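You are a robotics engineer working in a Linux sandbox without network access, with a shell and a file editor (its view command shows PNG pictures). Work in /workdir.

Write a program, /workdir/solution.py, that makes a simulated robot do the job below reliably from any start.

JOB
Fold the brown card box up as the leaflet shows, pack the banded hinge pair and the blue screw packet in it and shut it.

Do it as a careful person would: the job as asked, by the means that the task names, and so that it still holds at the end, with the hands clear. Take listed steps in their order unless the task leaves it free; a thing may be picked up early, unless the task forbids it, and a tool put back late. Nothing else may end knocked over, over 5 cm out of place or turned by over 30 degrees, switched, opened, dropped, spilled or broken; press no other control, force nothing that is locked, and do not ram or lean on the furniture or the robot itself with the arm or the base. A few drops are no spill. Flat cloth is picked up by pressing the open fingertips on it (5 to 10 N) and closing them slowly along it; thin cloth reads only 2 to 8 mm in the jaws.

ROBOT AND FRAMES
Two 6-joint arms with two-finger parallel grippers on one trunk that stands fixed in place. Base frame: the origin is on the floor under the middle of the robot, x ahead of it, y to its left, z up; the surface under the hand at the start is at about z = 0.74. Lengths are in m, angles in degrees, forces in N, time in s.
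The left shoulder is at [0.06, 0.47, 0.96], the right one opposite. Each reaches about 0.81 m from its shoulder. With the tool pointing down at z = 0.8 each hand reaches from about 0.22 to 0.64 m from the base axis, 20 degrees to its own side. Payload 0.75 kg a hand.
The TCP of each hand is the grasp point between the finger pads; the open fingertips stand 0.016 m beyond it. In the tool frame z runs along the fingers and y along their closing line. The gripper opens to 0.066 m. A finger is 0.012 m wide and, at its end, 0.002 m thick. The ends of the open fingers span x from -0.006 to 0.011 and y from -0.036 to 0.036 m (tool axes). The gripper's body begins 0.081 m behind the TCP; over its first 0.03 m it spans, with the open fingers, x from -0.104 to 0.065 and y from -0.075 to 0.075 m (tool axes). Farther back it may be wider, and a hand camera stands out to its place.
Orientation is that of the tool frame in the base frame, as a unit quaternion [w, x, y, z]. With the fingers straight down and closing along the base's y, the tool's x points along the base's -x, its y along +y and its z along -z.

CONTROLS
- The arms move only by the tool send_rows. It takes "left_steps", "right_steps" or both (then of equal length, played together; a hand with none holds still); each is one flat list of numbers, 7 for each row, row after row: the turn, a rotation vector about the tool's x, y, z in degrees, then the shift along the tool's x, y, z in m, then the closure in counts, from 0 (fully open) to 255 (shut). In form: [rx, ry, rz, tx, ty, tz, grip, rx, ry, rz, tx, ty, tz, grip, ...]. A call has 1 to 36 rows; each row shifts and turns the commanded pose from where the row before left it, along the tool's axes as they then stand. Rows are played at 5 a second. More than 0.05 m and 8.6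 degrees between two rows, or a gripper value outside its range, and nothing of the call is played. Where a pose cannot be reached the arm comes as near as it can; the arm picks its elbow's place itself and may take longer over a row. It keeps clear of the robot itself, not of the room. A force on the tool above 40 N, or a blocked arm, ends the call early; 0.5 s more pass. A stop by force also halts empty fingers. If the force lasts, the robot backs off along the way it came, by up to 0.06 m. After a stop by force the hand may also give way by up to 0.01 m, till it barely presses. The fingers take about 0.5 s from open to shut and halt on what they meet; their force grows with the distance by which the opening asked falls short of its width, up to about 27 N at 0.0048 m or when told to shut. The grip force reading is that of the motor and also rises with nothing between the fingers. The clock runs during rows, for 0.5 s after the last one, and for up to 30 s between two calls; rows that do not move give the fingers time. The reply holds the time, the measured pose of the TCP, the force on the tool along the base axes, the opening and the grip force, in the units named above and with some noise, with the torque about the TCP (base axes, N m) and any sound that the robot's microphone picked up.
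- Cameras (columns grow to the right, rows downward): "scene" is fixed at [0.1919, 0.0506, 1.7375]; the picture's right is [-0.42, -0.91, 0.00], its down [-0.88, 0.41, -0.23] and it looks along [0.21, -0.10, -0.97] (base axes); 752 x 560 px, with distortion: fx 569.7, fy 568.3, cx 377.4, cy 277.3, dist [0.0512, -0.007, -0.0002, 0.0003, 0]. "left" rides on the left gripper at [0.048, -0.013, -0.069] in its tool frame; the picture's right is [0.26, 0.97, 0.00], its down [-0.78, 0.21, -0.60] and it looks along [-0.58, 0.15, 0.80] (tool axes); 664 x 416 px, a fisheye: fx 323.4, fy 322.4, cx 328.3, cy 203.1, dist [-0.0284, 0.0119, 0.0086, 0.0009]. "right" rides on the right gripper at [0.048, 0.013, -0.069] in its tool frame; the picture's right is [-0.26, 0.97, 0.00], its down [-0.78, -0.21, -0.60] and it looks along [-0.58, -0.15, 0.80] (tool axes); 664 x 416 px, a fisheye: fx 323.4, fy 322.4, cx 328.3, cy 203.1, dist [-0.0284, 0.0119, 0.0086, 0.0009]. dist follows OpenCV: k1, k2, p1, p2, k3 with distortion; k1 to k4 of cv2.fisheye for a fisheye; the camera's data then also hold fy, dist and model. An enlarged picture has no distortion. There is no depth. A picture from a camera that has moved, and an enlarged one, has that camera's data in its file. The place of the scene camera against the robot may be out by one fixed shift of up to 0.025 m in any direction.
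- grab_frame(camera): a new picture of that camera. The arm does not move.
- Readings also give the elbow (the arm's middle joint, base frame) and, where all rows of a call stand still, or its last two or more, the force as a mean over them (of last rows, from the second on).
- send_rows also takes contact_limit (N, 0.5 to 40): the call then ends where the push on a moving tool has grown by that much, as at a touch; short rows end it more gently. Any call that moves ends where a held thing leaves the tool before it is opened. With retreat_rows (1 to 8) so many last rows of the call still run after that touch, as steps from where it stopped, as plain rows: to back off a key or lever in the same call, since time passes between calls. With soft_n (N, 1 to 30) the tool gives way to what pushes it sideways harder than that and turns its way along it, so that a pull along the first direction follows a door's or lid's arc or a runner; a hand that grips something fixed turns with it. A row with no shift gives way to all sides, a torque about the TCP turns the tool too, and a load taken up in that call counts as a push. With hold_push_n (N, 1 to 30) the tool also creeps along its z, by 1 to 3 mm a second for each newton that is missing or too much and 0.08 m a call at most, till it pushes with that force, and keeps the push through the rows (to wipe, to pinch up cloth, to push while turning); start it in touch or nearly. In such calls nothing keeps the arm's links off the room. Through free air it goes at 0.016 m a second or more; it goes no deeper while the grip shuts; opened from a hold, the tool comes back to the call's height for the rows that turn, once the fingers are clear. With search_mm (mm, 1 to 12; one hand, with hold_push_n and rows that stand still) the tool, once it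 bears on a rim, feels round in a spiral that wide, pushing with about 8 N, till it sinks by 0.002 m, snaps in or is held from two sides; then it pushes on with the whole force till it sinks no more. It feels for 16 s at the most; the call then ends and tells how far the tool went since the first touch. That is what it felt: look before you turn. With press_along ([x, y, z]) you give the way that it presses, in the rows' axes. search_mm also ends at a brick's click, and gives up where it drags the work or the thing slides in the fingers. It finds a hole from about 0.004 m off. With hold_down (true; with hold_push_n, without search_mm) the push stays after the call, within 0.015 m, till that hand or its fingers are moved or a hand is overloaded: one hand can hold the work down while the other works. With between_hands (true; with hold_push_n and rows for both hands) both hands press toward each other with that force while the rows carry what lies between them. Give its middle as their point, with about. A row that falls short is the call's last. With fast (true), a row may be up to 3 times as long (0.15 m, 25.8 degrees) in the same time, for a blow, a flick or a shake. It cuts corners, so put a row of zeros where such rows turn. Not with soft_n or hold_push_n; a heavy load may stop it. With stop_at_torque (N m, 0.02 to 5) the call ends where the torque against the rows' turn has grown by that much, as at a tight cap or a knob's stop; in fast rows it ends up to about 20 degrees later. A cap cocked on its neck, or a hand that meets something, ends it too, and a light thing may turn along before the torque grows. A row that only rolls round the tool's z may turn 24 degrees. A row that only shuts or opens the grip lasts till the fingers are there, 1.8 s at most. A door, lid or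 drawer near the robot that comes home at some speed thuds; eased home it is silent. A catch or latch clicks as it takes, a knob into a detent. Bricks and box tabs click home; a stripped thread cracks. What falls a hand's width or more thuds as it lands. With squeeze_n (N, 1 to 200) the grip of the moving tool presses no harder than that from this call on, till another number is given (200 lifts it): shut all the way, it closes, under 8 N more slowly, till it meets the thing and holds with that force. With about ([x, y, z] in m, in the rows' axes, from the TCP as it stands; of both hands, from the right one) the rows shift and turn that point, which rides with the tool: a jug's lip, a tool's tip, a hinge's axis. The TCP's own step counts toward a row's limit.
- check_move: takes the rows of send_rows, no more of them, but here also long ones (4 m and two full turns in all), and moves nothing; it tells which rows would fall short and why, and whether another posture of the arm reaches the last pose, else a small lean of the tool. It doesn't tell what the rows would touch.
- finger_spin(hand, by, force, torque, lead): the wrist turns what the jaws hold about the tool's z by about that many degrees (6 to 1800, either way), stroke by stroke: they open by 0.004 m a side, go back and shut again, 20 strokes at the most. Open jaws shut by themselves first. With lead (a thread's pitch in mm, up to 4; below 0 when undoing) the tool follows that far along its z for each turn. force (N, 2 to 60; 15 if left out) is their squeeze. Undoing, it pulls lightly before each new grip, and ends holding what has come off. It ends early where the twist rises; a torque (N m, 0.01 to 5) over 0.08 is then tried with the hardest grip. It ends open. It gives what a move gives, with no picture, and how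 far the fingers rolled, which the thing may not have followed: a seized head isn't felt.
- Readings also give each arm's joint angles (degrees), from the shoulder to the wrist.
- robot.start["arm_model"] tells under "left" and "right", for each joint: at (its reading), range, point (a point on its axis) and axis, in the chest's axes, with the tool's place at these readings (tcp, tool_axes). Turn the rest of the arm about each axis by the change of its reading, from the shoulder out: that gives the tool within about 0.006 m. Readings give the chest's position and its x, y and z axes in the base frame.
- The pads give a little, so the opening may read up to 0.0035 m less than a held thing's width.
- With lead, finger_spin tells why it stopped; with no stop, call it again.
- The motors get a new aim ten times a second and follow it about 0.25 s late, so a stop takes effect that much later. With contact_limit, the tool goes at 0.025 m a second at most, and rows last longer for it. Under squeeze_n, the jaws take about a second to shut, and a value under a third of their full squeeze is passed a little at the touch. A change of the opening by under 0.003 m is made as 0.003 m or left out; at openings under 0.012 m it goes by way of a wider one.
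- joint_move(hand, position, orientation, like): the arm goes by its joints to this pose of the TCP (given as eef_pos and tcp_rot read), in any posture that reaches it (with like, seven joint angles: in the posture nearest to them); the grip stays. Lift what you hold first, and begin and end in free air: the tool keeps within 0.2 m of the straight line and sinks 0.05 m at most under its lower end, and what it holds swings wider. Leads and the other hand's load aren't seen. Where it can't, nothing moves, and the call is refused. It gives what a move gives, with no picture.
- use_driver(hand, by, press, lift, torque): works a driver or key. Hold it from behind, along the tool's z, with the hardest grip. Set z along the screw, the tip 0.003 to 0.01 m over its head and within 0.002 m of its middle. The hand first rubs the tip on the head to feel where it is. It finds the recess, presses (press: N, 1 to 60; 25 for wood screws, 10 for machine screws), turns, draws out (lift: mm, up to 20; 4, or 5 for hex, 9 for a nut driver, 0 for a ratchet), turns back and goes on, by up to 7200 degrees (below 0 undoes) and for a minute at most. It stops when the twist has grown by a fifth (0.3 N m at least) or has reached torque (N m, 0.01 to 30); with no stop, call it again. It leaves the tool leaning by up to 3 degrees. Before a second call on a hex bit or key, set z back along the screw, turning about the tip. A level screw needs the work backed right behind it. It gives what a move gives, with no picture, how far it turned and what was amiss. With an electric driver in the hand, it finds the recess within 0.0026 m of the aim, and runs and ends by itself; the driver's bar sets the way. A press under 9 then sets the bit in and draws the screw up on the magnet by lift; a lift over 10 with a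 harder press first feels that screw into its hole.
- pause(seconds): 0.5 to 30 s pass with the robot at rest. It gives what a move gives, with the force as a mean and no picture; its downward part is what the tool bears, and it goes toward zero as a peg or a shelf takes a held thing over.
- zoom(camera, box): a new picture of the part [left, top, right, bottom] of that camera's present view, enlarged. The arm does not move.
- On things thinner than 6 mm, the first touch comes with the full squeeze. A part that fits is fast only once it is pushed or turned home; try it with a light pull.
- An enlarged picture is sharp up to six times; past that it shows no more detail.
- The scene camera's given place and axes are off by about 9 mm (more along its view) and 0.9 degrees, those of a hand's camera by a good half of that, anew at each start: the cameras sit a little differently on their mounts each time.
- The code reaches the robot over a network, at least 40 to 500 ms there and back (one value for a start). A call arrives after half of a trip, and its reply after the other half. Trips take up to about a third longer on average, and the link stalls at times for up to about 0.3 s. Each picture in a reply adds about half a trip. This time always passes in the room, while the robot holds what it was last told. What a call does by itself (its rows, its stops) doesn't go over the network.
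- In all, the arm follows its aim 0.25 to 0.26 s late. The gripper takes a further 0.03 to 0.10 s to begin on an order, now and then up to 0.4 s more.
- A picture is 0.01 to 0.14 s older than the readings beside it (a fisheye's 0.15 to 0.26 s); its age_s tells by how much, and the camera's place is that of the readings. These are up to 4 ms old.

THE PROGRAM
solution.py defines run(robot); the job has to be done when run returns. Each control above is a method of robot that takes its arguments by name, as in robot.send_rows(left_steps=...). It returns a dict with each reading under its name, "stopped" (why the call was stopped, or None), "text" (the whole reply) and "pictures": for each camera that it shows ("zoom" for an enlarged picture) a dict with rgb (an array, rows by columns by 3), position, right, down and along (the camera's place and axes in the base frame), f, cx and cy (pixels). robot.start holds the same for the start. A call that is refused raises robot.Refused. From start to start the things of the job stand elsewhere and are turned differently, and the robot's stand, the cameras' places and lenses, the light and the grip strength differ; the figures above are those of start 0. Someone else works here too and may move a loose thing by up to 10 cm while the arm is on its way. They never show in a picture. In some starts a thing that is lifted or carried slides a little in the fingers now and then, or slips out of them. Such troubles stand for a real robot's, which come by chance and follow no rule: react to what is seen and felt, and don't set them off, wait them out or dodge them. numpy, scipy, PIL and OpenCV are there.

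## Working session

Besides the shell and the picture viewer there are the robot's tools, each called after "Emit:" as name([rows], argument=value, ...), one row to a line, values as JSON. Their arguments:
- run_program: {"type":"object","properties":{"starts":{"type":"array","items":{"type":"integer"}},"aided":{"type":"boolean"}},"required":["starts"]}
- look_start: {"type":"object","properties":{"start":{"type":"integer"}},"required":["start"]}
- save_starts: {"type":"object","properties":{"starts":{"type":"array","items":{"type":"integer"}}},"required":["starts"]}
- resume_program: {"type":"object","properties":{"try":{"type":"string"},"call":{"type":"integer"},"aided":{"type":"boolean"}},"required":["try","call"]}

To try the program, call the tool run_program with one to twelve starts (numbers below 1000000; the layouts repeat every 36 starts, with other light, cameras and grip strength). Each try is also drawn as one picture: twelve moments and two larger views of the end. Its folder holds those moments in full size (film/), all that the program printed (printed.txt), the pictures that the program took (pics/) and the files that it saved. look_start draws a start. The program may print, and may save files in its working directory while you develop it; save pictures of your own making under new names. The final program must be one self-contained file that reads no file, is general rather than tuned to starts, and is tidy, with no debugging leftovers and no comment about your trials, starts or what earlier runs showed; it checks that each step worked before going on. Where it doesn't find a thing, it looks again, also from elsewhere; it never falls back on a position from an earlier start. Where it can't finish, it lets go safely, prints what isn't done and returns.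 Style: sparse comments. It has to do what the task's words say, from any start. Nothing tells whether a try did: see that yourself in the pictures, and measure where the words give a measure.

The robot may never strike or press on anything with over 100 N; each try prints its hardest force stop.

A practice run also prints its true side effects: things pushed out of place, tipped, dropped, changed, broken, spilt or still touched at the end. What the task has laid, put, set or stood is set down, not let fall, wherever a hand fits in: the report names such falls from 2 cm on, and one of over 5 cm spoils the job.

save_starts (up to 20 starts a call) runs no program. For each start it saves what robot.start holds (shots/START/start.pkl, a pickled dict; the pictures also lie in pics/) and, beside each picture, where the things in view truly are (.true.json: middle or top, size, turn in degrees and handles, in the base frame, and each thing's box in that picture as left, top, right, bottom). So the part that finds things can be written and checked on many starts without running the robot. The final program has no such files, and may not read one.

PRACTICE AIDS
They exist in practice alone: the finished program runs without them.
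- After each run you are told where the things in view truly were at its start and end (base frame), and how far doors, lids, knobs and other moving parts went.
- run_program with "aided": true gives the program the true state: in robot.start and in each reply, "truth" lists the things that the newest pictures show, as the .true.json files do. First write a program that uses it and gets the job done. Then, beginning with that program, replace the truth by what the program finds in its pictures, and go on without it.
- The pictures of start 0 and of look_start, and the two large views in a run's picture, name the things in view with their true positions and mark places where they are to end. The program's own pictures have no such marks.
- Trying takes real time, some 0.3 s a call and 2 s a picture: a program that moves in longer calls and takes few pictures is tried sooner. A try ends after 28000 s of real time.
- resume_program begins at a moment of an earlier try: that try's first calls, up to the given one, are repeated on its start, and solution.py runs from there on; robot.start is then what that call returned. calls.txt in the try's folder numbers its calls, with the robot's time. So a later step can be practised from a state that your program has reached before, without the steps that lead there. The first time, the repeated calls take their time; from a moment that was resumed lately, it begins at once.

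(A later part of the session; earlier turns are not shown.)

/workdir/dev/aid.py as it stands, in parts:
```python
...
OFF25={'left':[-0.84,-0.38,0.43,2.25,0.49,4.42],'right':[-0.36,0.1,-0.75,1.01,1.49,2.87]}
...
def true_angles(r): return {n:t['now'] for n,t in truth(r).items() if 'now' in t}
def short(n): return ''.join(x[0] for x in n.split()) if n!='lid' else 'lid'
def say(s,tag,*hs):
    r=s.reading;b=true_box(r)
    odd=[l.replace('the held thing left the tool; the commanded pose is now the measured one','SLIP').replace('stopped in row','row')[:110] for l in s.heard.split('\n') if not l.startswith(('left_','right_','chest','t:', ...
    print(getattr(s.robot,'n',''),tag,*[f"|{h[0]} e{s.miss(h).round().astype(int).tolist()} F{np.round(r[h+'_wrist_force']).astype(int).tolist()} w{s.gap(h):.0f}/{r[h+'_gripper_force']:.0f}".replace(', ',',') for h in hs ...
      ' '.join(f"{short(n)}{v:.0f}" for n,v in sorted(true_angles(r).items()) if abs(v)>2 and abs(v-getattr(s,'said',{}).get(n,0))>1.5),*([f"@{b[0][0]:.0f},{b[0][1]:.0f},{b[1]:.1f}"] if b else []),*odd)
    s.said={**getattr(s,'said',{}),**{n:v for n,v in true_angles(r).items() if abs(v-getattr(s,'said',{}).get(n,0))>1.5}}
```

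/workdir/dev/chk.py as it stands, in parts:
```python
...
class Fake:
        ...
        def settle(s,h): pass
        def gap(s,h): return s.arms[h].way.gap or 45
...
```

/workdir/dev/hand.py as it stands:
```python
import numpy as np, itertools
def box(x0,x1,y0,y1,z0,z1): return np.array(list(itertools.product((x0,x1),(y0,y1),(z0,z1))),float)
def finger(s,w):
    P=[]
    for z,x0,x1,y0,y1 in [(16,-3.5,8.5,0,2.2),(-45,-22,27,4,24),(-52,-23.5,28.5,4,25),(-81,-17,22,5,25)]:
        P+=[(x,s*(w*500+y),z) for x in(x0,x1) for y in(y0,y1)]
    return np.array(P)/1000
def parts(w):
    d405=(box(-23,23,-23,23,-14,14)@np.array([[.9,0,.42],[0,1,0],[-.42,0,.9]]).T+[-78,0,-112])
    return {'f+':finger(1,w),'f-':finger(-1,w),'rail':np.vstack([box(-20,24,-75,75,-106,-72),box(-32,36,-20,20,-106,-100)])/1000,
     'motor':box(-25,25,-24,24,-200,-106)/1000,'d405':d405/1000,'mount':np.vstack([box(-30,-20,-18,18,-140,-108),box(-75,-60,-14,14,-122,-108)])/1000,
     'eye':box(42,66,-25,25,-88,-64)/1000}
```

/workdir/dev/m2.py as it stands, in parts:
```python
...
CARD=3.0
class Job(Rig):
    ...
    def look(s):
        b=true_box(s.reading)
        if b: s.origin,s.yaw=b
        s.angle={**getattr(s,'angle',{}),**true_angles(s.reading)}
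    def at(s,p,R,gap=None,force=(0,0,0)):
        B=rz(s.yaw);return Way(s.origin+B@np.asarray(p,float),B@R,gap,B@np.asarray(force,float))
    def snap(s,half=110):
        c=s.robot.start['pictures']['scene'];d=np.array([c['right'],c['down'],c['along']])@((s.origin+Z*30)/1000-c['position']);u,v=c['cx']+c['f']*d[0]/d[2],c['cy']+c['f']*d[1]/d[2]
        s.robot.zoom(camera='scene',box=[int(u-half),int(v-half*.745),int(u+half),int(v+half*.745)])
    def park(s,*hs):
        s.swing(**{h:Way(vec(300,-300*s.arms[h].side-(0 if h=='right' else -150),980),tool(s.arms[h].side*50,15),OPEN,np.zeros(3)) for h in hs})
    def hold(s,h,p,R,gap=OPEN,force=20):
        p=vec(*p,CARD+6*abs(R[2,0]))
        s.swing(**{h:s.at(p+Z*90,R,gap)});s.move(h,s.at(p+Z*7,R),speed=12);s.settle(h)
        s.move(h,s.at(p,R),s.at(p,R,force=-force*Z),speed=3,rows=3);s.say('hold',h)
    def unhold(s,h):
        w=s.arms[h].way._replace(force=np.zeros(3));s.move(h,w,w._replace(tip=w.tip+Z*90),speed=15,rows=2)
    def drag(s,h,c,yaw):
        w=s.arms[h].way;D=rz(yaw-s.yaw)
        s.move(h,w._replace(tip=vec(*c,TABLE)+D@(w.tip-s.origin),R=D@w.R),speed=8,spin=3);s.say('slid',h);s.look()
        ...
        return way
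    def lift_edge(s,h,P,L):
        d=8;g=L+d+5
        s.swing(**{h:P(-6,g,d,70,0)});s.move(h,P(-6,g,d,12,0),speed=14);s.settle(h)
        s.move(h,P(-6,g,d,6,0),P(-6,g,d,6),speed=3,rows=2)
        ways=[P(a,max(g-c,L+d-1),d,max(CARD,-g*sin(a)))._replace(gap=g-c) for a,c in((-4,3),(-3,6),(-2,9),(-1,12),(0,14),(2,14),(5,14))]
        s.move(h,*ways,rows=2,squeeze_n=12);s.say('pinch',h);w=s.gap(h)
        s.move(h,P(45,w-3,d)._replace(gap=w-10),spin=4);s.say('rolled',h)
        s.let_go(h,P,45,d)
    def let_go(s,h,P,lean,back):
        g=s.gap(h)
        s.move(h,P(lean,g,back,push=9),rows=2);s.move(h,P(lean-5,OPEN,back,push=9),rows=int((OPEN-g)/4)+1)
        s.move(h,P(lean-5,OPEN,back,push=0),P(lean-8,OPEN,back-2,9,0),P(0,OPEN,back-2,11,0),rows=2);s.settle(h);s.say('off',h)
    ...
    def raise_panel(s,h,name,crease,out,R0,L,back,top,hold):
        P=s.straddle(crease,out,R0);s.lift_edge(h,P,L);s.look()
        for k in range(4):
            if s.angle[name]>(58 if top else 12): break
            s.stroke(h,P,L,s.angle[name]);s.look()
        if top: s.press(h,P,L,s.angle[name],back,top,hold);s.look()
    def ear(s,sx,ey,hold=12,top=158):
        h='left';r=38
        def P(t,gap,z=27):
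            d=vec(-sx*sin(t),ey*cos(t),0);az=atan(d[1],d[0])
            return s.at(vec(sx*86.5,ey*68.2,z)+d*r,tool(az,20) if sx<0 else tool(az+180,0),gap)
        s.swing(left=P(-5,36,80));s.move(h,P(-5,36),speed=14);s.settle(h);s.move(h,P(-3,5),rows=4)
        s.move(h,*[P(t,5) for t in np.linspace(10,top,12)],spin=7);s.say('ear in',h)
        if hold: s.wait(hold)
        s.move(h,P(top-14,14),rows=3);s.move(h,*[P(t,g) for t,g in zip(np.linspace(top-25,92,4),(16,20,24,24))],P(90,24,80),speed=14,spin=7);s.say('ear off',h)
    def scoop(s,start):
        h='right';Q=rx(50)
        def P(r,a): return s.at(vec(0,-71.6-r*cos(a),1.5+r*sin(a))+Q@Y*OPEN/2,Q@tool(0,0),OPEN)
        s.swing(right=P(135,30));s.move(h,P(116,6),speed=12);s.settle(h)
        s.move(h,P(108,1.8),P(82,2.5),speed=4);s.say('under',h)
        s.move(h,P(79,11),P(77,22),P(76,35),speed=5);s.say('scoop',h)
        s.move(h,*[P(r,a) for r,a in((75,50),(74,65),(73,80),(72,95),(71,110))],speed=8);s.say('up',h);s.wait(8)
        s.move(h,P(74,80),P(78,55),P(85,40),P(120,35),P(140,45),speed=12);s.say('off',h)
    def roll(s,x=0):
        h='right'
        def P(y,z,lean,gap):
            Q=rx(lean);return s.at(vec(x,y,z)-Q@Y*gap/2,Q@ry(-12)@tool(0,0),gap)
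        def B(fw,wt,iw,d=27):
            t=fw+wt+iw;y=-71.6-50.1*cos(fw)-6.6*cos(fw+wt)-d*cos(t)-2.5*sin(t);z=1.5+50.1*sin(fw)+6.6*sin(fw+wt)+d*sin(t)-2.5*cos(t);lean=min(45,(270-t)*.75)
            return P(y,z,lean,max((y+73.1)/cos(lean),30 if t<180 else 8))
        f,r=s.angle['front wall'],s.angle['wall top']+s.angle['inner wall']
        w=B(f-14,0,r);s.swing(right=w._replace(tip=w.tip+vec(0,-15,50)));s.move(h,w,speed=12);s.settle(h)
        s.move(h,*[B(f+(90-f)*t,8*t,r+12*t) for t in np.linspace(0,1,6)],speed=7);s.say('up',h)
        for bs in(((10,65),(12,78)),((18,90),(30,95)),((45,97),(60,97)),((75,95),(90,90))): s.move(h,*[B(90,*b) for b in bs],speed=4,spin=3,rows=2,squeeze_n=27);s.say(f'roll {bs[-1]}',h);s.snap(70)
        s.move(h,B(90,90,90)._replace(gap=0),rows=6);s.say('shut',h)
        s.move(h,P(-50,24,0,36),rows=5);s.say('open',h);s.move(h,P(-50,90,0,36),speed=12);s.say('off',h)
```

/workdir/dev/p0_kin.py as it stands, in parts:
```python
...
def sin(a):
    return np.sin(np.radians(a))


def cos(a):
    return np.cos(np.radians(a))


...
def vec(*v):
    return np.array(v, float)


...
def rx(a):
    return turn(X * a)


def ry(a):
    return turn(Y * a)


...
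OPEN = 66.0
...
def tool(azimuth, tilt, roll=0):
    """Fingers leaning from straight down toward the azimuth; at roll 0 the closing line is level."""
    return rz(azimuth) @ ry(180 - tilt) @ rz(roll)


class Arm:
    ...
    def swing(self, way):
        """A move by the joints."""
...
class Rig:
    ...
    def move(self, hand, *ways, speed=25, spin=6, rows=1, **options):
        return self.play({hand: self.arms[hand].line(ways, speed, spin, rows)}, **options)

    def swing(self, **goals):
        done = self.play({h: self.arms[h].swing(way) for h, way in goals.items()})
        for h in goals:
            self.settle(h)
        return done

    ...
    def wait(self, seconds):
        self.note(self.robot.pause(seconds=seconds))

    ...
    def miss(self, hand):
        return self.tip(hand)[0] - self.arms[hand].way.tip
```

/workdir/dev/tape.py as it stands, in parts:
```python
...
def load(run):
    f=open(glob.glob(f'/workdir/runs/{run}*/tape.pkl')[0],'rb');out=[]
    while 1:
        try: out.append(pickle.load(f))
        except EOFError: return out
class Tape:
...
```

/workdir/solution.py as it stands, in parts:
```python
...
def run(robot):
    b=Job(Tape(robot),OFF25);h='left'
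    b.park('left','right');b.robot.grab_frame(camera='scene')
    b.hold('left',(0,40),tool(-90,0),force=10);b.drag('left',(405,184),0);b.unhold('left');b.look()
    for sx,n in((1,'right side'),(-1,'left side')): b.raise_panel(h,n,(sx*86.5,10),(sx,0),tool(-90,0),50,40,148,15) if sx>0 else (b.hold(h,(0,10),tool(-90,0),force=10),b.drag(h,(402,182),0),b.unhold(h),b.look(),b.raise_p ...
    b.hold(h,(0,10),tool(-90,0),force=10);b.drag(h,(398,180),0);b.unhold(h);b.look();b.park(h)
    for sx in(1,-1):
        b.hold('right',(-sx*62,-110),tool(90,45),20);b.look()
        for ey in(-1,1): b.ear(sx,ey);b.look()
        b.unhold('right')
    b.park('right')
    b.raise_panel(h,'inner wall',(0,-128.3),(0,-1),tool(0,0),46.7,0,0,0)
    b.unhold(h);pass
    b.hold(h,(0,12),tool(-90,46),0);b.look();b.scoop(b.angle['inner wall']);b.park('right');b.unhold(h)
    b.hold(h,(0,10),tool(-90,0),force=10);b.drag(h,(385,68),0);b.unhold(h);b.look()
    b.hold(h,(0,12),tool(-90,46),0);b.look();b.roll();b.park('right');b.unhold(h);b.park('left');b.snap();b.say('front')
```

Emit:
resume_program(try="024_start25", call=127, aided=true)

```text
start 25: the program ran to its end; ended at 533 s after 40 calls; force stops 0; side effects: none; picture: runs/026_start25/film.png
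truly, at the start (base frame, m): brown card box middle [0.354, 0.162, 0.741], turned 1.0 degrees; banded hinge pair middle [0.326, -0.119, 0.749], turned -51.0 degrees; brown card box inside top [0.354, 0.164, 0.743], turned 1.0 degrees; blue screw packet middle [0.49, -0.056, 0.751], turned 145.0 degrees; steel rod middle [0.337, -0.268, 0.809], turned -90.0 degrees; brown card box back wall middle [0.352, 0.259, 0.741], turned to -0.0 degrees (shut 90.0, open 0.0); brown card box inner wall middle [0.358, 0.009, 0.741], turned to -0.0 degrees (shut 90.0, open 0.0); brown card box right back ear middle [0.463, 0.261, 0.741], turned to 0.0 degrees (shut 90.0, open 0.0); brown card box right side middle [0.466, 0.164, 0.741], turned to -0.0 degrees (shut 90.0, open 0.0); brown card box wall top middle [0.357, 0.037, 0.741], turned to -0.0 degrees (shut 90.0, open 0.0); lugged wing middle [0.405, -0.304, 0.805], turned 90.0 degrees; brown card box front wall middle [0.356, 0.065, 0.741], turned to -0.0 degrees (shut 90.0, open 0.0); brown card box lid middle [0.35, 0.35, 0.741], turned to -0.0 degrees (shut 90.0, open 0.0); brass finial middle [0.274, -0.268, 0.769], turned -90.0 degrees; brown card box right lid wing middle [0.451, 0.355, 0.741], turned to 0.0 degrees (shut 90.0, open 0.0); brown card box left front ear middle [0.245, 0.062, 0.741], turned to -0.0 degrees (shut 90.0, open 0.0)
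truly, at the end (base frame, m): brown card box middle [0.388, 0.079, 0.741], turned -2.0 degrees; banded hinge pair middle [0.326, -0.119, 0.749], turned -51.0 degrees; brown card box inside top [0.388, 0.081, 0.743], turned -2.0 degrees; blue screw packet middle [0.49, -0.056, 0.751], turned 145.0 degrees; steel rod middle [0.337, -0.268, 0.809], turned -90.0 degrees; black coil spring middle [0.337, -0.328, 0.791], turned -90.0 degrees; lugged wing middle [0.405, -0.304, 0.805], turned 90.0 degrees; brass finial middle [0.274, -0.268, 0.769], turned -90.0 degrees; brass tension collar middle [0.274, -0.328, 0.755], turned -90.0 degrees; parts board middle [0.339, -0.298, 0.765], turned -90.0 degrees; brown card box lid flap middle [0.397, 0.354, 0.742], turned to -0.0 degrees (shut 90.0, open 0.0); twin barrel middle [0.274, -0.52, 0.78], turned -90.0 degrees; brown card box left lid wing middle [0.294, 0.273, 0.742], turned to 0.0 degrees (shut 90.0, open 0.0); brown card box lid middle [0.394, 0.267, 0.742], turned to -0.1 degrees (shut 90.0, open 0.0); brown card box inner wall middle [0.386, -0.009, 0.814], turned to 34.8 degrees (shut 90.0, open 0.0); brown card box wall top middle [0.385, -0.018, 0.788], turned to 19.2 degrees (shut 90.0, open 0.0)
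truly, parts that move: brown card box back wall turns from 90 (shut) to 0 (open) degrees: -0 at the start, -0.7 to 0.6 on the way, 0.1 at the end; brown card box inner wall turns from 90 (shut) to 0 (open) degrees: -0 at the start, -0 to 63.6 on the way, 34.8 at the end; brown card box right back ear turns from 90 (shut) to 0 (open) degrees: 0 at the start, -17.8 to 153 on the way, 90.5 at the end; brown card box right side turns from 90 (shut) to 0 (open) degrees: -0 at the start, -0 to 142.5 on the way, 68.7 at the end; brown card box wall top turns from 90 (shut) to 0 (open) degrees: -0 at the start, -4.5 to 43.5 on the way, 19.2 at the end; brown card box front wall turns from 90 (shut) to 0 (open) degrees: -0 at the start, -2.5 to 110.1 on the way, 60.1 at the end; brown card box lid turns from 90 (shut) to 0 (open) degrees: -0 at the start, -0.8 to 0.1 on the way, -0.1 at the end; brown card box right lid wing turns from 90 (shut) to 0 (open) degrees: 0 at the start, 0 to 0.1 on the way, 0.1 at the end
127 off |l e[0,0,0] F[-6,7,1] w66/0 iw18 @405,185,1.4
132 hold |l e[1,-1,0] F[2,-2,22] w0/0  @405,185,1.4
135 under |r e[1,-1,1] F[-3,-4,2] w66/0  @405,185,1.4
136 scoop |r e[2,-3,-4] F[0,-2,-3] w66/0 fw19 iw30 wt7 @405,185,1.4
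137 up |r e[2,-2,3] F[-6,-10,3] w66/0 fw95 lfe116 rfe120 rs77 wt10 @405,185,1.4
139 off |r e[1,1,2] F[-1,0,-3] w66/0 fw54 iw20 lfe87 ls72 rfe91 @405,185,1.4
144 hold |l e[0,-1,1] F[3,-3,13] w66/0  @406,184,1.1
145 slid |l e[5,8,1] F[1,8,12] w66/1 fw50 @391,80,-1.4
149 hold |l e[-3,0,1] F[3,-2,22] w0/0  @388,77,-1.6
152 up |r e[2,0,0] F[-1,-4,1] w30/0 fw92 iw24 lfe95 rfe97 wt4 @388,77,-1.6
153 roll (12, 78) |r e[2,5,11] F[-2,-3,8] w41/2 fw95 iw45 lfe107 rfe113 wt14 @388,77,-1.6
155 roll (30, 95) |r e[3,9,21] F[-6,-10,16] w40/6 iw52 lfe111 rfe120 wt19 @388,78,-1.6
157 roll (60, 97) |r e[6,11,29] F[-7,-12,20] w25/14 iw64 lfe114 ls76 rfe118 wt17 @388,78,-2.0
159 roll (90, 90) |r e[7,15,36] F[-2,-3,21] w13/7 lfe118 rfe120 wt18 @388,79,-2.0
161 shut |r e[8,14,36] F[-2,-3,20] w0/6 fw99 iw52 lfe128 ls71 rfe138 rs74 wt21 @388,79,-2.0
162 open |r e[8,12,27] F[3,5,15] w36/2 fw110 lfe163 ls62 rfe163 rs62 wt44 @388,79,-2.0
163 off |r e[0,1,3] F[0,1,-2] w36/0 fw77 iw36 lfe92 ls66 rfe94 rs69 wt20 @388,79,-2.0
167 front iw35 @388,79,-2.0
```

```bash
cd /workdir; ls runs/026_start25/pics runs/026_start25/film; cat dev/show.py
```

```text
runs/026_start25/film:
00_0s.png
01_23s.png
02_49s.png
03_77s.png
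04_115s.png
05_138s.png
06_179s.png
07_226s.png
08_288s.png
09_377s.png
10_442s.png
11_533s.png

runs/026_start25/pics:
193_zoom.json
193_zoom.png
195_zoom.json
195_zoom.png
197_zoom.json
197_zoom.png
199_zoom.json
199_zoom.png
207_zoom.json
207_zoom.png
import sys,glob,cv2,numpy as np
run=sys.argv[1];sel=sys.argv[2:] 
f=sorted(x for x in glob.glob(f'/workdir/runs/{run}*/pics/*.png') if '/000_' not in x)
if sel: f=[f[int(i)] for i in sel]
ims=[]
for x in f:
    m=cv2.imread(x);m=cv2.resize(m,(560,int(m.shape[0]*560/m.shape[1])),interpolation=cv2.INTER_AREA);o=np.zeros((420,560,3),np.uint8);o[:len(m)]=m[:420];cv2.putText(o,x.split('/')[-1][:-4],(4,16),0,0.6,(0,255,255),2);ims.append(o)
n=2 if len(ims) in(2,4) else 3
while len(ims)%n: ims.append(ims[0]*0)
cv2.imwrite('/tmp/a.png',np.vstack([np.hstack(ims[i:i+n]) for i in range(0,len(ims),n)]))
```

```bash
cd /workdir; python dev/show.py 026 0 1 3 4
```

```text
(no output)
```

View /tmp/a.png

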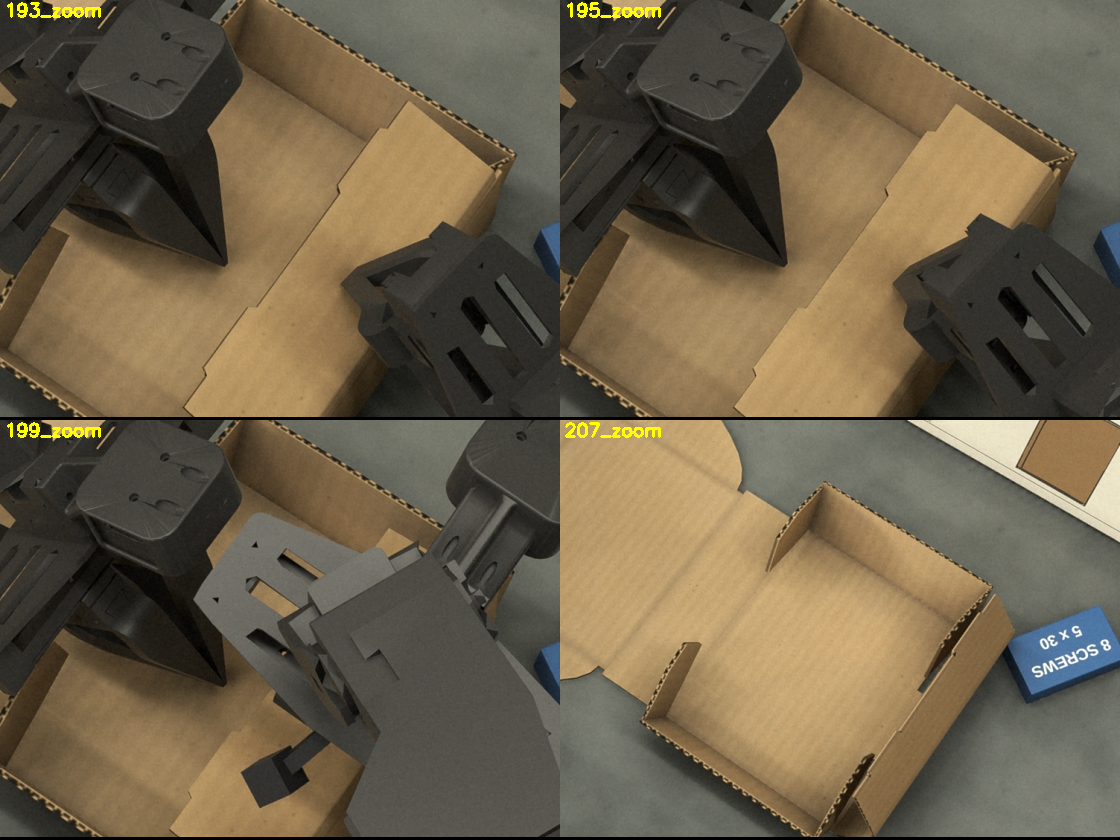

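```bash
cd /workdir; cat > /tmp/h.py <<'E'
import sys;sys.path.insert(0,'/workdir/dev')
from tape import load
from aid import *
T=load(sys.argv[1]);a,b=int(sys.argv[2]),int(sys.argv[3]);ks=sys.argv[4].split(',')
last=None
for i,(n,k,r) in enumerate(T):
    if a<=i<=b:
        A={short(n):v for n,v in true_angles(r).items()};v=[A.get(k) for k in ks]
        if v!=last: print(i,round(r['t']),*v,end=' | ')
        last=v
E
python /tmp/h.py 026 35 150 rs,ls; echo;echo; python /tmp/h.py 026 85 150 rfe,rbe;echo;echo; python /tmp/h.py 026 135 170 fw,wt,iw
```

```text
35 87 62.1 0.3 | 36 93 140.6 0.3 | 37 109 142.5 0.3 | 38 110 141.7 0.3 | 39 115 84.9 None | 40 117 84.9 0.3 | 43 122 84.6 0.3 | 48 134 84.6 8.0 | 49 137 84.6 9.1 | 50 138 84.5 9.1 | 51 140 84.4 9.1 | 53 145 84.4 8.8 | 54 147 84.4 8.6 | 55 160 84.3 58.6 | 56 162 84.3 58.2 | 57 163 84.3 27.9 | 59 168 84.3 27.5 | 60 170 84.3 27.3 | 61 179 84.3 86.9 | 62 180 84.2 88.0 | 63 182 84.2 44.9 | 64 185 84.2 44.8 | 65 187 84.2 44.6 | 67 193 84.1 117.3 | 68 194 84.1 117.0 | 69 197 84.1 62.6 | 73 210 84.0 141.1 | 74 226 84.0 140.7 | 75 231 83.9 82.2 | 78 237 83.9 82.1 | 79 239 83.9 81.7 | 80 241 83.9 81.6 | 81 245 None None | 82 248 83.9 81.6 | 89 271 82.1 81.6 | 90 284 81.1 81.6 | 91 285 79.0 81.6 | 95 298 81.6 81.6 | 96 303 80.5 81.6 | 97 316 79.9 81.6 | 98 318 77.6 81.6 | 106 339 77.6 84.2 | 107 344 77.6 81.3 | 108 357 77.6 81.5 | 109 359 77.6 78.4 | 113 371 77.6 83.9 | 114 377 77.6 82.5 | 115 389 77.6 82.8 | 116 391 77.6 76.5 | 137 453 77.0 75.9 | 138 461 76.2 72.7 | 139 465 76.2 72.5 | 

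85 260 -5.7 -5.7 | 88 266 -4.2 -5.7 | 89 271 151.4 -5.7 | 90 284 152.3 -5.7 | 91 285 135.0 -5.7 | 92 288 90.7 -5.7 | 95 298 90.7 -0.3 | 96 303 90.7 152.6 | 97 316 90.7 153.0 | 98 318 90.7 134.2 | 99 321 90.7 91.5 | 100 323 90.7 91.4 | 115 389 90.6 91.4 | 123 413 90.5 91.2 | 127 422 90.5 None | 129 432 90.5 91.2 | 135 446 90.5 91.1 | 137 453 119.5 91.1 | 138 461 121.3 91.1 | 139 465 90.7 91.1 | 145 483 89.8 90.6 | 

135 446 0.7 0.4 18.5 | 136 449 18.8 7.3 29.7 | 137 453 95.4 9.9 31.2 | 138 461 95.9 9.8 31.1 | 139 465 54.4 1.4 20.0 | 144 480 54.1 1.4 19.9 | 145 483 50.0 1.1 19.4 | 152 504 91.9 4.4 24.0 | 153 506 95.1 14.5 44.6 | Traceback (most recent call last):
  File "/tmp/h.py", line 9, in <module>
    if v!=last: print(i,round(r['t']),*v,end=' | ')
                              ~^^^^^
KeyError: 't'
```

```bash
cd /workdir; cp solution.py dev/s_full.py; python - <<'E'
s=open('dev/m2.py').read()
s=s.replace("""        s.move(h,*[P(t,5) for t in np.linspace(10,top,12)],spin=7);s.say('ear in',h)""","""        for ts in np.linspace(10,top,12).reshape(6,2): s.move(h,*[P(t,5) for t in ts],spin=7);s.say('ear in',h)""")
s=s.replace("""        s.move(h,P(top-14,14),rows=3);s.move(h,*[P(t,g) for t,g in zip(np.linspace(top-25,92,4),(16,20,24,24))],P(90,24,80),speed=14,spin=7);s.say('ear off',h)""",
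"""        s.move(h,P(top-14,14),rows=3);s.say('ear out',h)
        for t,g in zip(np.linspace(top-25,92,4),(16,20,24,24)): s.move(h,P(t,g),speed=14,spin=7);s.say('ear out',h)
        s.move(h,P(90,24,80),speed=14);s.say('ear off',h)""")
open('dev/m2.py','w').write(s)
open('solution.py','w').write('''import sys;sys.path.insert(0,'/workdir/dev')
from m2 import *
def run(robot):
    b=Job(Tape(robot),OFF25);h='left'
    b.park('left','right');b.robot.grab_frame(camera='scene')
    b.hold('left',(0,40),tool(-90,0),force=10);b.drag('left',(405,184),0);b.unhold('left');b.look()
    b.raise_panel(h,'right side',(86.5,10),(1,0),tool(-90,0),50,40,162,30)
    b.hold(h,(0,10),tool(-90,0),force=10);b.drag(h,(402,180),0);b.unhold(h);b.look();b.park(h)
    for sx in(1,):
        b.hold('right',(-sx*62,-110),tool(90,45),20);b.look()
        for ey in(-1,1): b.ear(sx,ey);b.look()
        b.unhold('right')
''')
E
echo "024 33" > dev/resume.txt
```

```text
(no output)
```

Emit:
resume_program(try="024_start25", call=33, aided=true)

```text
start 25: the program ran to its end; ended at 237 s after 48 calls; force stops 0; side effects: none; picture: runs/027_start25/film.png
truly, at the start (base frame, m): brown card box middle [0.354, 0.162, 0.741], turned 1.0 degrees; banded hinge pair middle [0.326, -0.119, 0.749], turned -51.0 degrees; brown card box inside top [0.354, 0.164, 0.743], turned 1.0 degrees; blue screw packet middle [0.49, -0.056, 0.751], turned 145.0 degrees; steel rod middle [0.337, -0.268, 0.809], turned -90.0 degrees; brown card box back wall middle [0.352, 0.259, 0.741], turned to -0.0 degrees (shut 90.0, open 0.0); brown card box inner wall middle [0.358, 0.009, 0.741], turned to -0.0 degrees (shut 90.0, open 0.0); brown card box right back ear middle [0.463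, 0.261, 0.741], turned to 0.0 degrees (shut 90.0, open 0.0); brown card box right side middle [0.466, 0.164, 0.741], turned to -0.0 degrees (shut 90.0, open 0.0); brown card box wall top middle [0.357, 0.037, 0.741], turned to -0.0 degrees (shut 90.0, open 0.0); lugged wing middle [0.405, -0.304, 0.805], turned 90.0 degrees; brown card box front wall middle [0.356, 0.065, 0.741], turned to -0.0 degrees (shut 90.0, open 0.0); brown card box lid middle [0.35, 0.35, 0.741], turned to -0.0 degrees (shut 90.0, open 0.0); brass finial middle [0.274, -0.268, 0.769], turned -90.0 degrees; brown card box right lid wing middle [0.451, 0.355, 0.741], turned to 0.0 degrees (shut 90.0, open 0.0); brown card box left front ear middle [0.245, 0.062, 0.741], turned to -0.0 degrees (shut 90.0, open 0.0)
truly, at the end (base frame, m): brown card box middle [0.398, 0.177, 0.742], turned 2.0 degrees; banded hinge pair middle [0.326, -0.119, 0.749], turned -51.0 degrees; brown card box inside top [0.398, 0.178, 0.743], turned 2.0 degrees; blue screw packet middle [0.49, -0.056, 0.751], turned 145.0 degrees; brown card box right back ear middle [0.459, 0.246, 0.772], turned to 92.3 degrees (shut 90.0, open 0.0); brown card box right side middle [0.49, 0.18, 0.766], turned to 77.8 degrees (shut 90.0, open 0.0); brown card box back wall middle [0.394, 0.273, 0.742], turned to 0.0 degrees (shut 90.0, open 0.0); brown card box left front ear middle [0.29, 0.075, 0.742], turned to 0.6 degrees (shut 90.0, open 0.0); brown card box wall top middle [0.403, 0.052, 0.742], turned to 1.1 degrees (shut 90.0, open 0.0); brown card box front wall middle [0.402, 0.08, 0.742], turned to -0.1 degrees (shut 90.0, open 0.0); brown card box inner wall middle [0.404, 0.024, 0.742], turned to 0.0 degrees (shut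 90.0, open 0.0); brown card box right front ear middle [0.464, 0.112, 0.772], turned to 92.5 degrees (shut 90.0, open 0.0); brown card box lid middle [0.39, 0.365, 0.741], turned to 0.0 degrees (shut 90.0, open 0.0); brown card box right lid wing middle [0.491, 0.372, 0.742], turned to 0.0 degrees (shut 90.0, open 0.0); brown card box left side middle [0.286, 0.172, 0.742], turned to 0.3 degrees (shut 90.0, open 0.0); brown card box left back ear middle [0.282, 0.268, 0.742], turned to 0.2 degrees (shut 90.0, open 0.0)
truly, parts that move: brown card box back wall turns from 90 (shut) to 0 (open) degrees: -0 at the start, -0.7 to 0.1 on the way, 0 at the end; brown card box inner wall turns from 90 (shut) to 0 (open) degrees: -0 at the start, -0 to -0 on the way, 0 at the end; brown card box right back ear turns from 90 (shut) to 0 (open) degrees: 0 at the start, -33.2 to 154.6 on the way, 92.3 at the end; brown card box right side turns from 90 (shut) to 0 (open) degrees: -0 at the start, -0 to 149.5 on the way, 77.8 at the end; brown card box wall top turns from 90 (shut) to 0 (open) degrees: -0 at the start, -0 to 1.1 on the way, 1.1 at the end; brown card box front wall turns from 90 (shut) to 0 (open) degrees: -0 at the start, -0.2 to 0.3 on the way, -0.1 at the end; brown card box lid turns from 90 (shut) to 0 (open) degrees: -0 at the start, -0.1 to -0 on the way, 0 at the end; brown card box right lid wing turns from 90 (shut) to 0 (open) degrees: 0 at the start, 0 to 0 on the way, 0 at the end
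33 off |l e[0,0,0] F[-5,4,1] w66/0 rs62 @381,183,3.1
36 pressed |l e[2,2,6] F[2,3,22] w18/7 rbe-9 rfe-9 rs142 @376,184,3.3
38 off |l e[0,1,0] F[0,1,-3] w64/0 rbe-16 rfe-16 rs89 @372,183,2.7
41 hold |l e[-1,0,1] F[-2,0,16] w65/0  @373,183,2.9
42 slid |l e[-6,0,1] F[-8,2,16] w65/0  @397,178,2.5
47 hold |r e[-2,1,0] F[5,9,18] w20/0  @398,179,2.4
52 ear in |l e[1,0,0] F[6,-5,-2] w6/0 rfe18 @398,178,2.4
53 ear in |l e[1,0,0] F[7,-6,-2] w6/1 rfe47 @398,178,2.5
54 ear in |l e[1,-1,-1] F[5,-6,-2] w6/0 rfe75 rs91 @398,178,2.5
55 ear in |l e[0,-2,0] F[5,-5,-2] w6/0 rfe103 @397,177,2.5
56 ear in |l e[-1,-2,0] F[3,-4,-1] w6/0 rfe130 @397,177,2.5
57 ear in |l e[0,-3,0] F[-6,3,1] w5/2 rfe154 rs80 @398,177,2.5
59 ear out |l e[0,0,-2] F[5,-5,-2] w14/0 rfe137 rs78 @398,177,2.5
60 ear out |l e[1,0,-2] F[5,-3,-3] w17/0 rfe126 @398,177,2.5
61 ear out |l e[0,0,-1] F[-4,4,0] w20/0 rfe111 @398,177,2.5
62 ear out |l e[1,0,1] F[-5,4,1] w24/0 rfe95 @398,177,2.5
63 ear out |l e[0,0,1] F[-6,4,0] w24/0 rfe93 @398,177,2.5
64 ear off |l e[0,0,0] F[-1,0,-4] w24/0  @398,177,2.5
68 ear in |l e[-1,-1,-3] F[6,-3,-3] w5/1 rbe20 rs88 @397,177,2.7
69 ear in |l e[-1,-1,-2] F[4,0,-3] w5/0 rbe47 @397,177,2.7
70 ear in |l e[0,0,-1] F[-2,2,2] w5/0 rbe74 @397,177,2.7
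71 ear in |l e[0,-1,-1] F[-4,3,1] w5/0 rbe103 @397,177,2.5
72 ear in |l e[0,-1,-1] F[-5,3,0] w5/0 rbe130 rs85 @397,177,2.5
73 ear in |l e[-1,-2,-1] F[-6,5,1] w6/2 rbe154 rs80 @397,177,2.5
75 ear out |l e[-1,-2,-3] F[4,-3,-2] w14/0 rbe135 rs78 @398,177,2.4
76 ear out |l e[-1,-2,-2] F[5,-4,-2] w14/0 rbe124 @398,177,2.4
77 ear out |l e[0,-2,-2] F[5,-4,-4] w18/0 rbe109 @398,177,2.4
78 ear out |l e[-2,-1,-2] F[4,-4,-2] w22/0 rbe93 @398,177,2.4
79 ear out |l e[-1,-2,-2] F[3,-2,-1] w22/0  @398,177,2.4
80 ear off |l e[-2,-2,-1] F[0,0,-2] w22/0  @398,177,2.4
```

```bash
cd /workdir; python - <<'E'
s=open('dev/m2.py').read()
a=s.index("        for ts in np.linspace(10,top,12)");b=s.index("    def scoop(")
s=s[:a]+"""        s.move(h,*[P(t,5) for t in np.linspace(10,top,12)],spin=7);s.say('ear in',h)
        if hold: s.wait(hold)
        s.move(h,*[P(t,5) for t in np.linspace(top-12,96,5)],spin=7);s.say('ear back',h)
        s.move(h,P(92,20),rows=3);s.move(h,P(92,20,80),speed=14);s.say('ear off',h)
"""+s[b:]
s=s.replace("h='left';r=38\n        def P(t,gap,z=27)","h='left';r=42\n        def P(t,gap,z=30)")
s=s.replace("(74,65),(73,80),(72,95),(71,110))","(74,65),(73,80),(72,98))")
open('dev/m2.py','w').write(s)
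s=open('solution.py').read()
s+='''    b.park('right')
    b.hold(h,(0,10),tool(-90,0),force=10);b.drag(h,(402,182),0);b.unhold(h);b.look()
    b.raise_panel(h,'left side',(-86.5,10),(-1,0),tool(-90,0),50,40,152,30)
    b.hold(h,(0,10),tool(-90,0),force=10);b.drag(h,(398,180),0);b.unhold(h);b.look();b.park(h)
    for sx in(-1,):
        b.hold('right',(-sx*62,-110),tool(90,45),20);b.look()
        for ey in(-1,1): b.ear(sx,ey);b.look()
        b.unhold('right')
    b.park('right')
    b.raise_panel(h,'inner wall',(0,-128.3),(0,-1),tool(0,0),46.7,0,0,0)
    b.unhold(h);b.hold(h,(0,12),tool(-90,46),0);b.look();b.scoop(0);b.park('right');b.unhold(h)
    b.hold(h,(0,10),tool(-90,0),force=10);b.drag(h,(385,68),0);b.unhold(h);b.look()
    b.hold(h,(0,20),tool(-90,46),0);b.look();b.roll();b.park('right');b.unhold(h);b.park('left');b.snap();b.say('front')
'''
open('solution.py','w').write(s)
s=open('dev/m2.py').read()
s=s.replace("s.move(h,*[B(f+(90-f)*t,8*t,r+12*t)","s.move(h,*[B(f+(86-f)*t,8*t,r+12*t)").replace("for bs in(((10,65),(12,78)),((18,90),(30,95)),((45,97),(60,97)),((75,95),(90,90))): s.move(h,*[B(90,*b) for b in bs],speed=4,spin=3,rows=2,squeeze_n=27);s.say(f'roll {bs[-1]}',h);s.snap(70)",
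"for bs in(((86,10,50),(86,12,65),(86,12,82)),((86,14,100),(87,16,120)),((88,35,118),(89,55,108)),((90,75,97),(90,90,90))): s.move(h,*[B(*b) for b in bs],speed=4,spin=3,rows=1,squeeze_n=27);s.say(f'roll {bs[-1]}',h)")
s=s.replace("return P(y,z,lean,max((y+73.1)/cos(lean),30 if t<180 else 8))","return P(y,z,lean,max((y+73.1+25*cos(fw))/cos(lean),30 if t<180 else 8))")
open('dev/m2.py','w').write(s)
E
python dev/chk.py; echo "027 47" > dev/resume.txt
```

```text
rolled ['l jump -14']
off ['l jump -18']
off ['l jump -18']
off ['l jump -16']
ear in ['hands 22eye/rail']
ear in ['l jump -19']
ear back ['l jump -17']
roll (87, 16, 120) ['r jump -14']
roll (90, 90, 90) ['hands 23d405/rail']
shut ['hands 23d405/rail']
open ['hands 23d405/rail']
off ['hands 23d405/rail']
```

Emit:
resume_program(try="027_start25", call=47, aided=true)

```text
start 25: the program ran to its end; ended at 592 s after 133 calls; force stops 0; side effects: none; picture: runs/028_start25/film.png
truly, at the start (base frame, m): brown card box middle [0.354, 0.162, 0.741], turned 1.0 degrees; banded hinge pair middle [0.326, -0.119, 0.749], turned -51.0 degrees; brown card box inside top [0.354, 0.164, 0.743], turned 1.0 degrees; blue screw packet middle [0.49, -0.056, 0.751], turned 145.0 degrees; steel rod middle [0.337, -0.268, 0.809], turned -90.0 degrees; brown card box back wall middle [0.352, 0.259, 0.741], turned to -0.0 degrees (shut 90.0, open 0.0); brown card box inner wall middle [0.358, 0.009, 0.741], turned to -0.0 degrees (shut 90.0, open 0.0); brown card box right back ear middle [0.463, 0.261, 0.741], turned to 0.0 degrees (shut 90.0, open 0.0); brown card box right side middle [0.466, 0.164, 0.741], turned to -0.0 degrees (shut 90.0, open 0.0); brown card box wall top middle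 [0.357, 0.037, 0.741], turned to -0.0 degrees (shut 90.0, open 0.0); lugged wing middle [0.405, -0.304, 0.805], turned 90.0 degrees; brown card box front wall middle [0.356, 0.065, 0.741], turned to -0.0 degrees (shut 90.0, open 0.0); brown card box lid middle [0.35, 0.35, 0.741], turned to -0.0 degrees (shut 90.0, open 0.0); brass finial middle [0.274, -0.268, 0.769], turned -90.0 degrees; brown card box right lid wing middle [0.451, 0.355, 0.741], turned to 0.0 degrees (shut 90.0, open 0.0); brown card box left front ear middle [0.245, 0.062, 0.741], turned to -0.0 degrees (shut 90.0, open 0.0)
truly, at the end (base frame, m): brown card box middle [0.389, 0.079, 0.741], turned -1.0 degrees; banded hinge pair middle [0.326, -0.119, 0.749], turned -51.0 degrees; brown card box inside top [0.389, 0.08, 0.743], turned -1.0 degrees; blue screw packet middle [0.49, -0.057, 0.751], turned 147.0 degrees; steel rod middle [0.337, -0.268, 0.809], turned -90.0 degrees; black coil spring middle [0.337, -0.328, 0.791], turned -90.0 degrees; lugged wing middle [0.405, -0.304, 0.805], turned 90.0 degrees; brass finial middle [0.274, -0.268, 0.769], turned -90.0 degrees; brass tension collar middle [0.274, -0.328, 0.755], turned -90.0 degrees; parts board middle [0.339, -0.298, 0.765], turned -90.0 degrees; brown card box lid flap middle [0.394, 0.354, 0.742], turned to -0.0 degrees (shut 90.0, open 0.0); twin barrel middle [0.274, -0.52, 0.78], turned -90.0 degrees; brown card box left lid wing middle [0.291, 0.272, 0.742], turned to 0.2 degrees (shut 90.0, open 0.0); brown card box lid middle [0.392, 0.267, 0.742], turned to -0.1 degrees (shut 90.0, open 0.0); brown card box wall top middle [0.387, -0.025, 0.784], turned to 1.5 degrees (shut 90.0, open 0.0); brown card box inner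 wall middle [0.387, -0.01, 0.805], turned to 79.6 degrees (shut 90.0, open 0.0)
truly, parts that move: brown card box back wall turns from 90 (shut) to 0 (open) degrees: -0 at the start, -0.2 to 0.1 on the way, 0.1 at the end; brown card box inner wall turns from 90 (shut) to 0 (open) degrees: -0 at the start, -0 to 142.1 on the way, 79.6 at the end; brown card box right back ear turns from 90 (shut) to 0 (open) degrees: 0 at the start, -33.2 to 156.7 on the way, 92.8 at the end; brown card box right side turns from 90 (shut) to 0 (open) degrees: -0 at the start, -0 to 149.5 on the way, 89.8 at the end; brown card box wall top turns from 90 (shut) to 0 (open) degrees: -0 at the start, -0.3 to 13.9 on the way, 1.5 at the end; brown card box front wall turns from 90 (shut) to 0 (open) degrees: -0 at the start, -0.2 to 92.8 on the way, 52.8 at the end; brown card box lid turns from 90 (shut) to 0 (open) degrees: -0 at the start, -0.1 to -0 on the way, -0.1 at the end; brown card box right lid wing turns from 90 (shut) to 0 (open) degrees: 0 at the start, 0 to 0.1 on the way, 0 at the end
 e[-4,-4,1] F[-4,-4,17] w65/0  @399,175,2.5
75 pinch |l e[-5,1,1] F[-2,-1,23] w54/12 ls8 @399,176,2.5
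76 rolled |l e[-3,1,-2] F[-6,0,19] w45/0 ls3 @399,176,2.5
79 off |l e[0,0,0] F[3,-3,-3] w66/0  @404,175,2.8
82 rolled |l e[0,2,0] F[-2,1,16] w53/0  @402,176,2.4
85 off |l e[0,0,0] F[3,-4,-2] w66/0  @404,176,2.4
88 rolled |l e[-1,1,0] F[-3,0,15] w53/0  @402,176,2.2
91 off |l e[0,0,0] F[3,-3,-2] w66/0  @404,176,2.4
94 rolled |l e[0,1,-1] F[-2,2,15] w52/0  @402,176,2.0
97 off |l e[0,0,0] F[3,-3,-2] w66/0  @403,176,2.0
100 rolled |l e[-1,1,0] F[-3,1,16] w53/0  @402,176,1.6
103 off |l e[0,0,0] F[3,-4,-2] w66/0  @404,176,2.0
106 pressed |l e[-4,0,0] F[2,-1,22] w18/0  @400,176,1.4
108 off |l e[0,-1,1] F[0,1,-3] w64/0  @406,175,1.6
111 hold |l e[1,1,1] F[2,-1,14] w64/0  @406,175,1.6
112 slid |l e[2,-1,1] F[7,-3,5] w64/0  @400,178,1.1
117 hold |r e[0,-1,0] F[9,9,18] w20/0  @397,177,0.7
121 ear in |l e[0,-2,0] F[-2,4,1] w4/0  @396,176,0.9
123 ear back |l e[0,-2,-1] F[2,-4,-2] w4/0  @396,176,0.7
125 ear off |l e[-1,-1,-1] F[0,1,-3] w20/0  @396,176,0.7
129 ear in |l e[0,0,0] F[-2,2,1] w6/0  @396,176,0.7
131 ear back |l e[1,-1,0] F[-3,3,1] w6/0  @396,176,0.7
133 ear off |l e[0,-2,-1] F[0,1,-4] w20/0  @396,176,0.7
139 pinch |l e[-3,1,1] F[1,-3,20] w51/10 iw6 wt3 @395,181,0.1
140 rolled |l e[-4,1,2] F[1,-4,16] w49/9 iw44 wt8 @396,182,0.1
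143 off |l e[0,0,0] F[-4,5,1] w66/0 iw19 @397,183,0.4
148 hold |l e[0,0,0] F[2,0,22] w0/0  @397,183,0.4
151 under |r e[1,0,1] F[-3,-4,2] w66/0  @397,183,0.4
152 scoop |r e[1,-3,-4] F[0,-2,-4] w66/1 fw18 iw31 rfe93 wt7 @397,183,0.4
153 up |r e[3,-1,3] F[-4,-6,2] w66/0 fw85 iw29 @397,183,0.4
155 off |r e[2,1,3] F[1,1,-2] w66/0 fw48 iw21 @397,183,0.4
160 hold |l e[0,0,1] F[2,-1,16] w66/0  @398,182,0.4
161 slid |l e[4,9,1] F[0,7,14] w66/1 fw44 @391,79,-1.3
165 hold |l e[-1,0,0] F[3,-1,21] w0/0  @387,76,-1.6
168 up |r e[0,0,1] F[-1,-4,2] w30/0 fw89 iw22 @387,76,-1.6
169 roll (86, 12, 82) |r e[1,4,11] F[-3,-3,8] w40/2 fw93 iw45 rfe114 wt14 @387,76,-1.6
171 roll (87, 16, 120) |r e[2,6,14] F[-1,2,13] w29/6 iw87 rfe110 wt11 @387,76,-1.6 row 7 (right hand): SLIP
172 roll (89, 55, 108) |r e[5,8,24] F[-5,-10,19] w22/15 iw98 rfe108 wt6 @388,77,-1.6
173 roll (90, 90, 90) |r e[5,8,29] F[-7,-11,23] w17/18 fw91 iw110 rfe104 rs88 wt3 @388,77,-1.4
174 shut |r e[7,5,29] F[-7,-11,26] w6/30 iw142 rfe90 rs90 wt6 @389,79,-0.9
175 open |r e[3,4,5] F[2,4,4] w37/1 wt9 @389,79,-0.9
176 off |r e[-1,2,0] F[0,0,-2] w36/0 fw53 iw80 @389,79,-1.1
180 front  @389,79,-1.0
```

```bash
cd /workdir; head -14 runs/028_start25/printed.txt; python - <<'E'
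s=open('dev/m2.py').read()
a=s.index("    def lift_edge(");b=s.index("    def let_go(")
s=s[:a]+"""    def lift_edge(s,h,P,L):
        g=min(L+15,OPEN)
        def O(lean,gap,u,z,push=0): return P(lean,gap,gap*cos(lean)-u,max(z-gap*sin(lean),CARD),push)
        s.swing(**{h:O(-7,g,L+6,65)});s.move(h,O(-7,g,L+6,7),speed=14);s.settle(h)
        s.move(h,O(-7,g,L+6,-1),O(-7,g,L-5,-1),speed=2.5,rows=2);s.say('met',h)
        u=L-5+(s.miss(h)@(O(0,g,1,0).tip-O(0,g,0,0).tip))
        s.move(h,O(-6,g,u,0,20),*[O(a,g-c,u,0,20) for a,c in((-4.5,0),(-3.6,3.5),(-2.7,7),(-1.8,10.5),(-1,14),(1,14))],rows=3,squeeze_n=15);s.say('pinch',h)
        w=s.gap(h);d=w+2-u
        s.move(h,P(8,w+2,d,push=20)._replace(gap=w-6),P(45,w-1,d,push=20)._replace(gap=w-12),spin=4);s.say('rolled',h)
        s.let_go(h,P,45,d)
"""+s[b:]
s=s.replace("""        def P(y,z,lean,gap):
            Q=rx(lean);return s.at(vec(x,y,z)-Q@Y*gap/2,Q@ry(-12)@tool(0,0),gap)""","""        def P(y,z,lean,gap,force=(0,0,0)):
            Q=rx(lean);return s.at(vec(x,y,z)-Q@Y*gap/2,Q@ry(-12)@tool(0,0),gap,force)""")
s=s.replace("def B(fw,wt,iw,d=27):","def B(fw,wt,iw,d=30,f=0):")
s=s.replace("30 if t<180 else 8))","30 if t<180 else 8),(0,f*max(sin(t),0),f*min(cos(t),-.4*(t>180))))")
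s=s.replace("s.move(h,*[B(f+(86-f)*t,8*t,r+12*t)","s.move(h,*[B(f+(86-f)*t,4*t,r+4*t,f=3*t)")
s=s.replace("for bs in(((86,10,50),(86,12,65),(86,12,82)),((86,14,100),(87,16,120)),((88,35,118),(89,55,108)),((90,75,97),(90,90,90))): s.move(h,*[B(*b) for b in bs]","for bs in(((88,10,38),(88,12,55)),((88,12,68),(88,12,82)),((88,12,100),(88,14,120)),((89,25,125),(89,45,115)),((90,70,100),(90,90,90))): s.move(h,*[B(*b,f=8) for b in bs]")
s=s.replace("s.move(h,B(90,90,90)._replace(gap=0),rows=6)","s.move(h,B(90,90,90,f=8)._replace(gap=0),rows=6)")
open('dev/m2.py','w').write(s)
E
python dev/chk.py
```

```text
47 hold |r e[-2,1,0] F[5,9,18] w20/0  @398,179,2.4
52 ear in |l e[-1,-2,-1] F[-6,3,1] w4/0 rfe156 rs84 @397,177,2.5
54 ear back |l e[1,1,-1] F[-6,5,1] w4/0 rfe99 @397,177,2.5
56 ear off |l e[-1,0,-2] F[0,0,-2] w20/0 rfe94 @397,177,2.5
60 ear in |l e[-1,1,-1] F[-5,3,1] w4/1 rbe155 @397,177,2.5
62 ear back |l e[-1,0,-1] F[5,-2,-2] w4/0 rbe94 @397,177,2.5
64 ear off |l e[-1,0,-1] F[0,1,-3] w20/0  @397,177,2.5
69 hold |l e[1,-1,1] F[4,-4,18] w66/0  @399,175,2.5
70 slid |l e[-4,-4,1] F[-4,-4,17] w65/0  @399,175,2.5
75 pinch |l e[-5,1,1] F[-2,-1,23] w54/12 ls8 @399,176,2.5
76 rolled |l e[-3,1,-2] F[-6,0,19] w45/0 ls3 @399,176,2.5
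79 off |l e[0,0,0] F[3,-3,-3] w66/0  @404,175,2.8
82 rolled |l e[0,2,0] F[-2,1,16] w53/0  @402,176,2.4
85 off |l e[0,0,0] F[3,-4,-2] w66/0  @404,176,2.4
off ['l jump -17']
off ['l jump -18']
off ['l jump -16']
ear in ['hands 22eye/rail']
rolled ['l limit 4']
off ['l limit 2']
ear in ['l jump -19']
ear back ['l jump -17']
roll (88, 14, 120) ['r jump -18']
shut ['hands 23d405/rail']
open ['hands 23d405/rail']
off ['hands 23d405/rail']
```

```bash
cd /workdir; echo "028 70" > dev/resume.txt; python /tmp/h.py 028 45 170 rs 2>&1 | head -3
```

```text
45 147 88.7 | 51 165 88.8 | 52 170 83.8 | 53 183 81.8 | 54 186 82.9 | 59 198 83.4 | 60 204 84.1 | 61 216 83.3 | 62 219 83.7 | 79 258 None | 80 261 83.7 | 114 371 None | 115 375 83.7 | 143 470 82.8 | 169 554 82.4 | 
```

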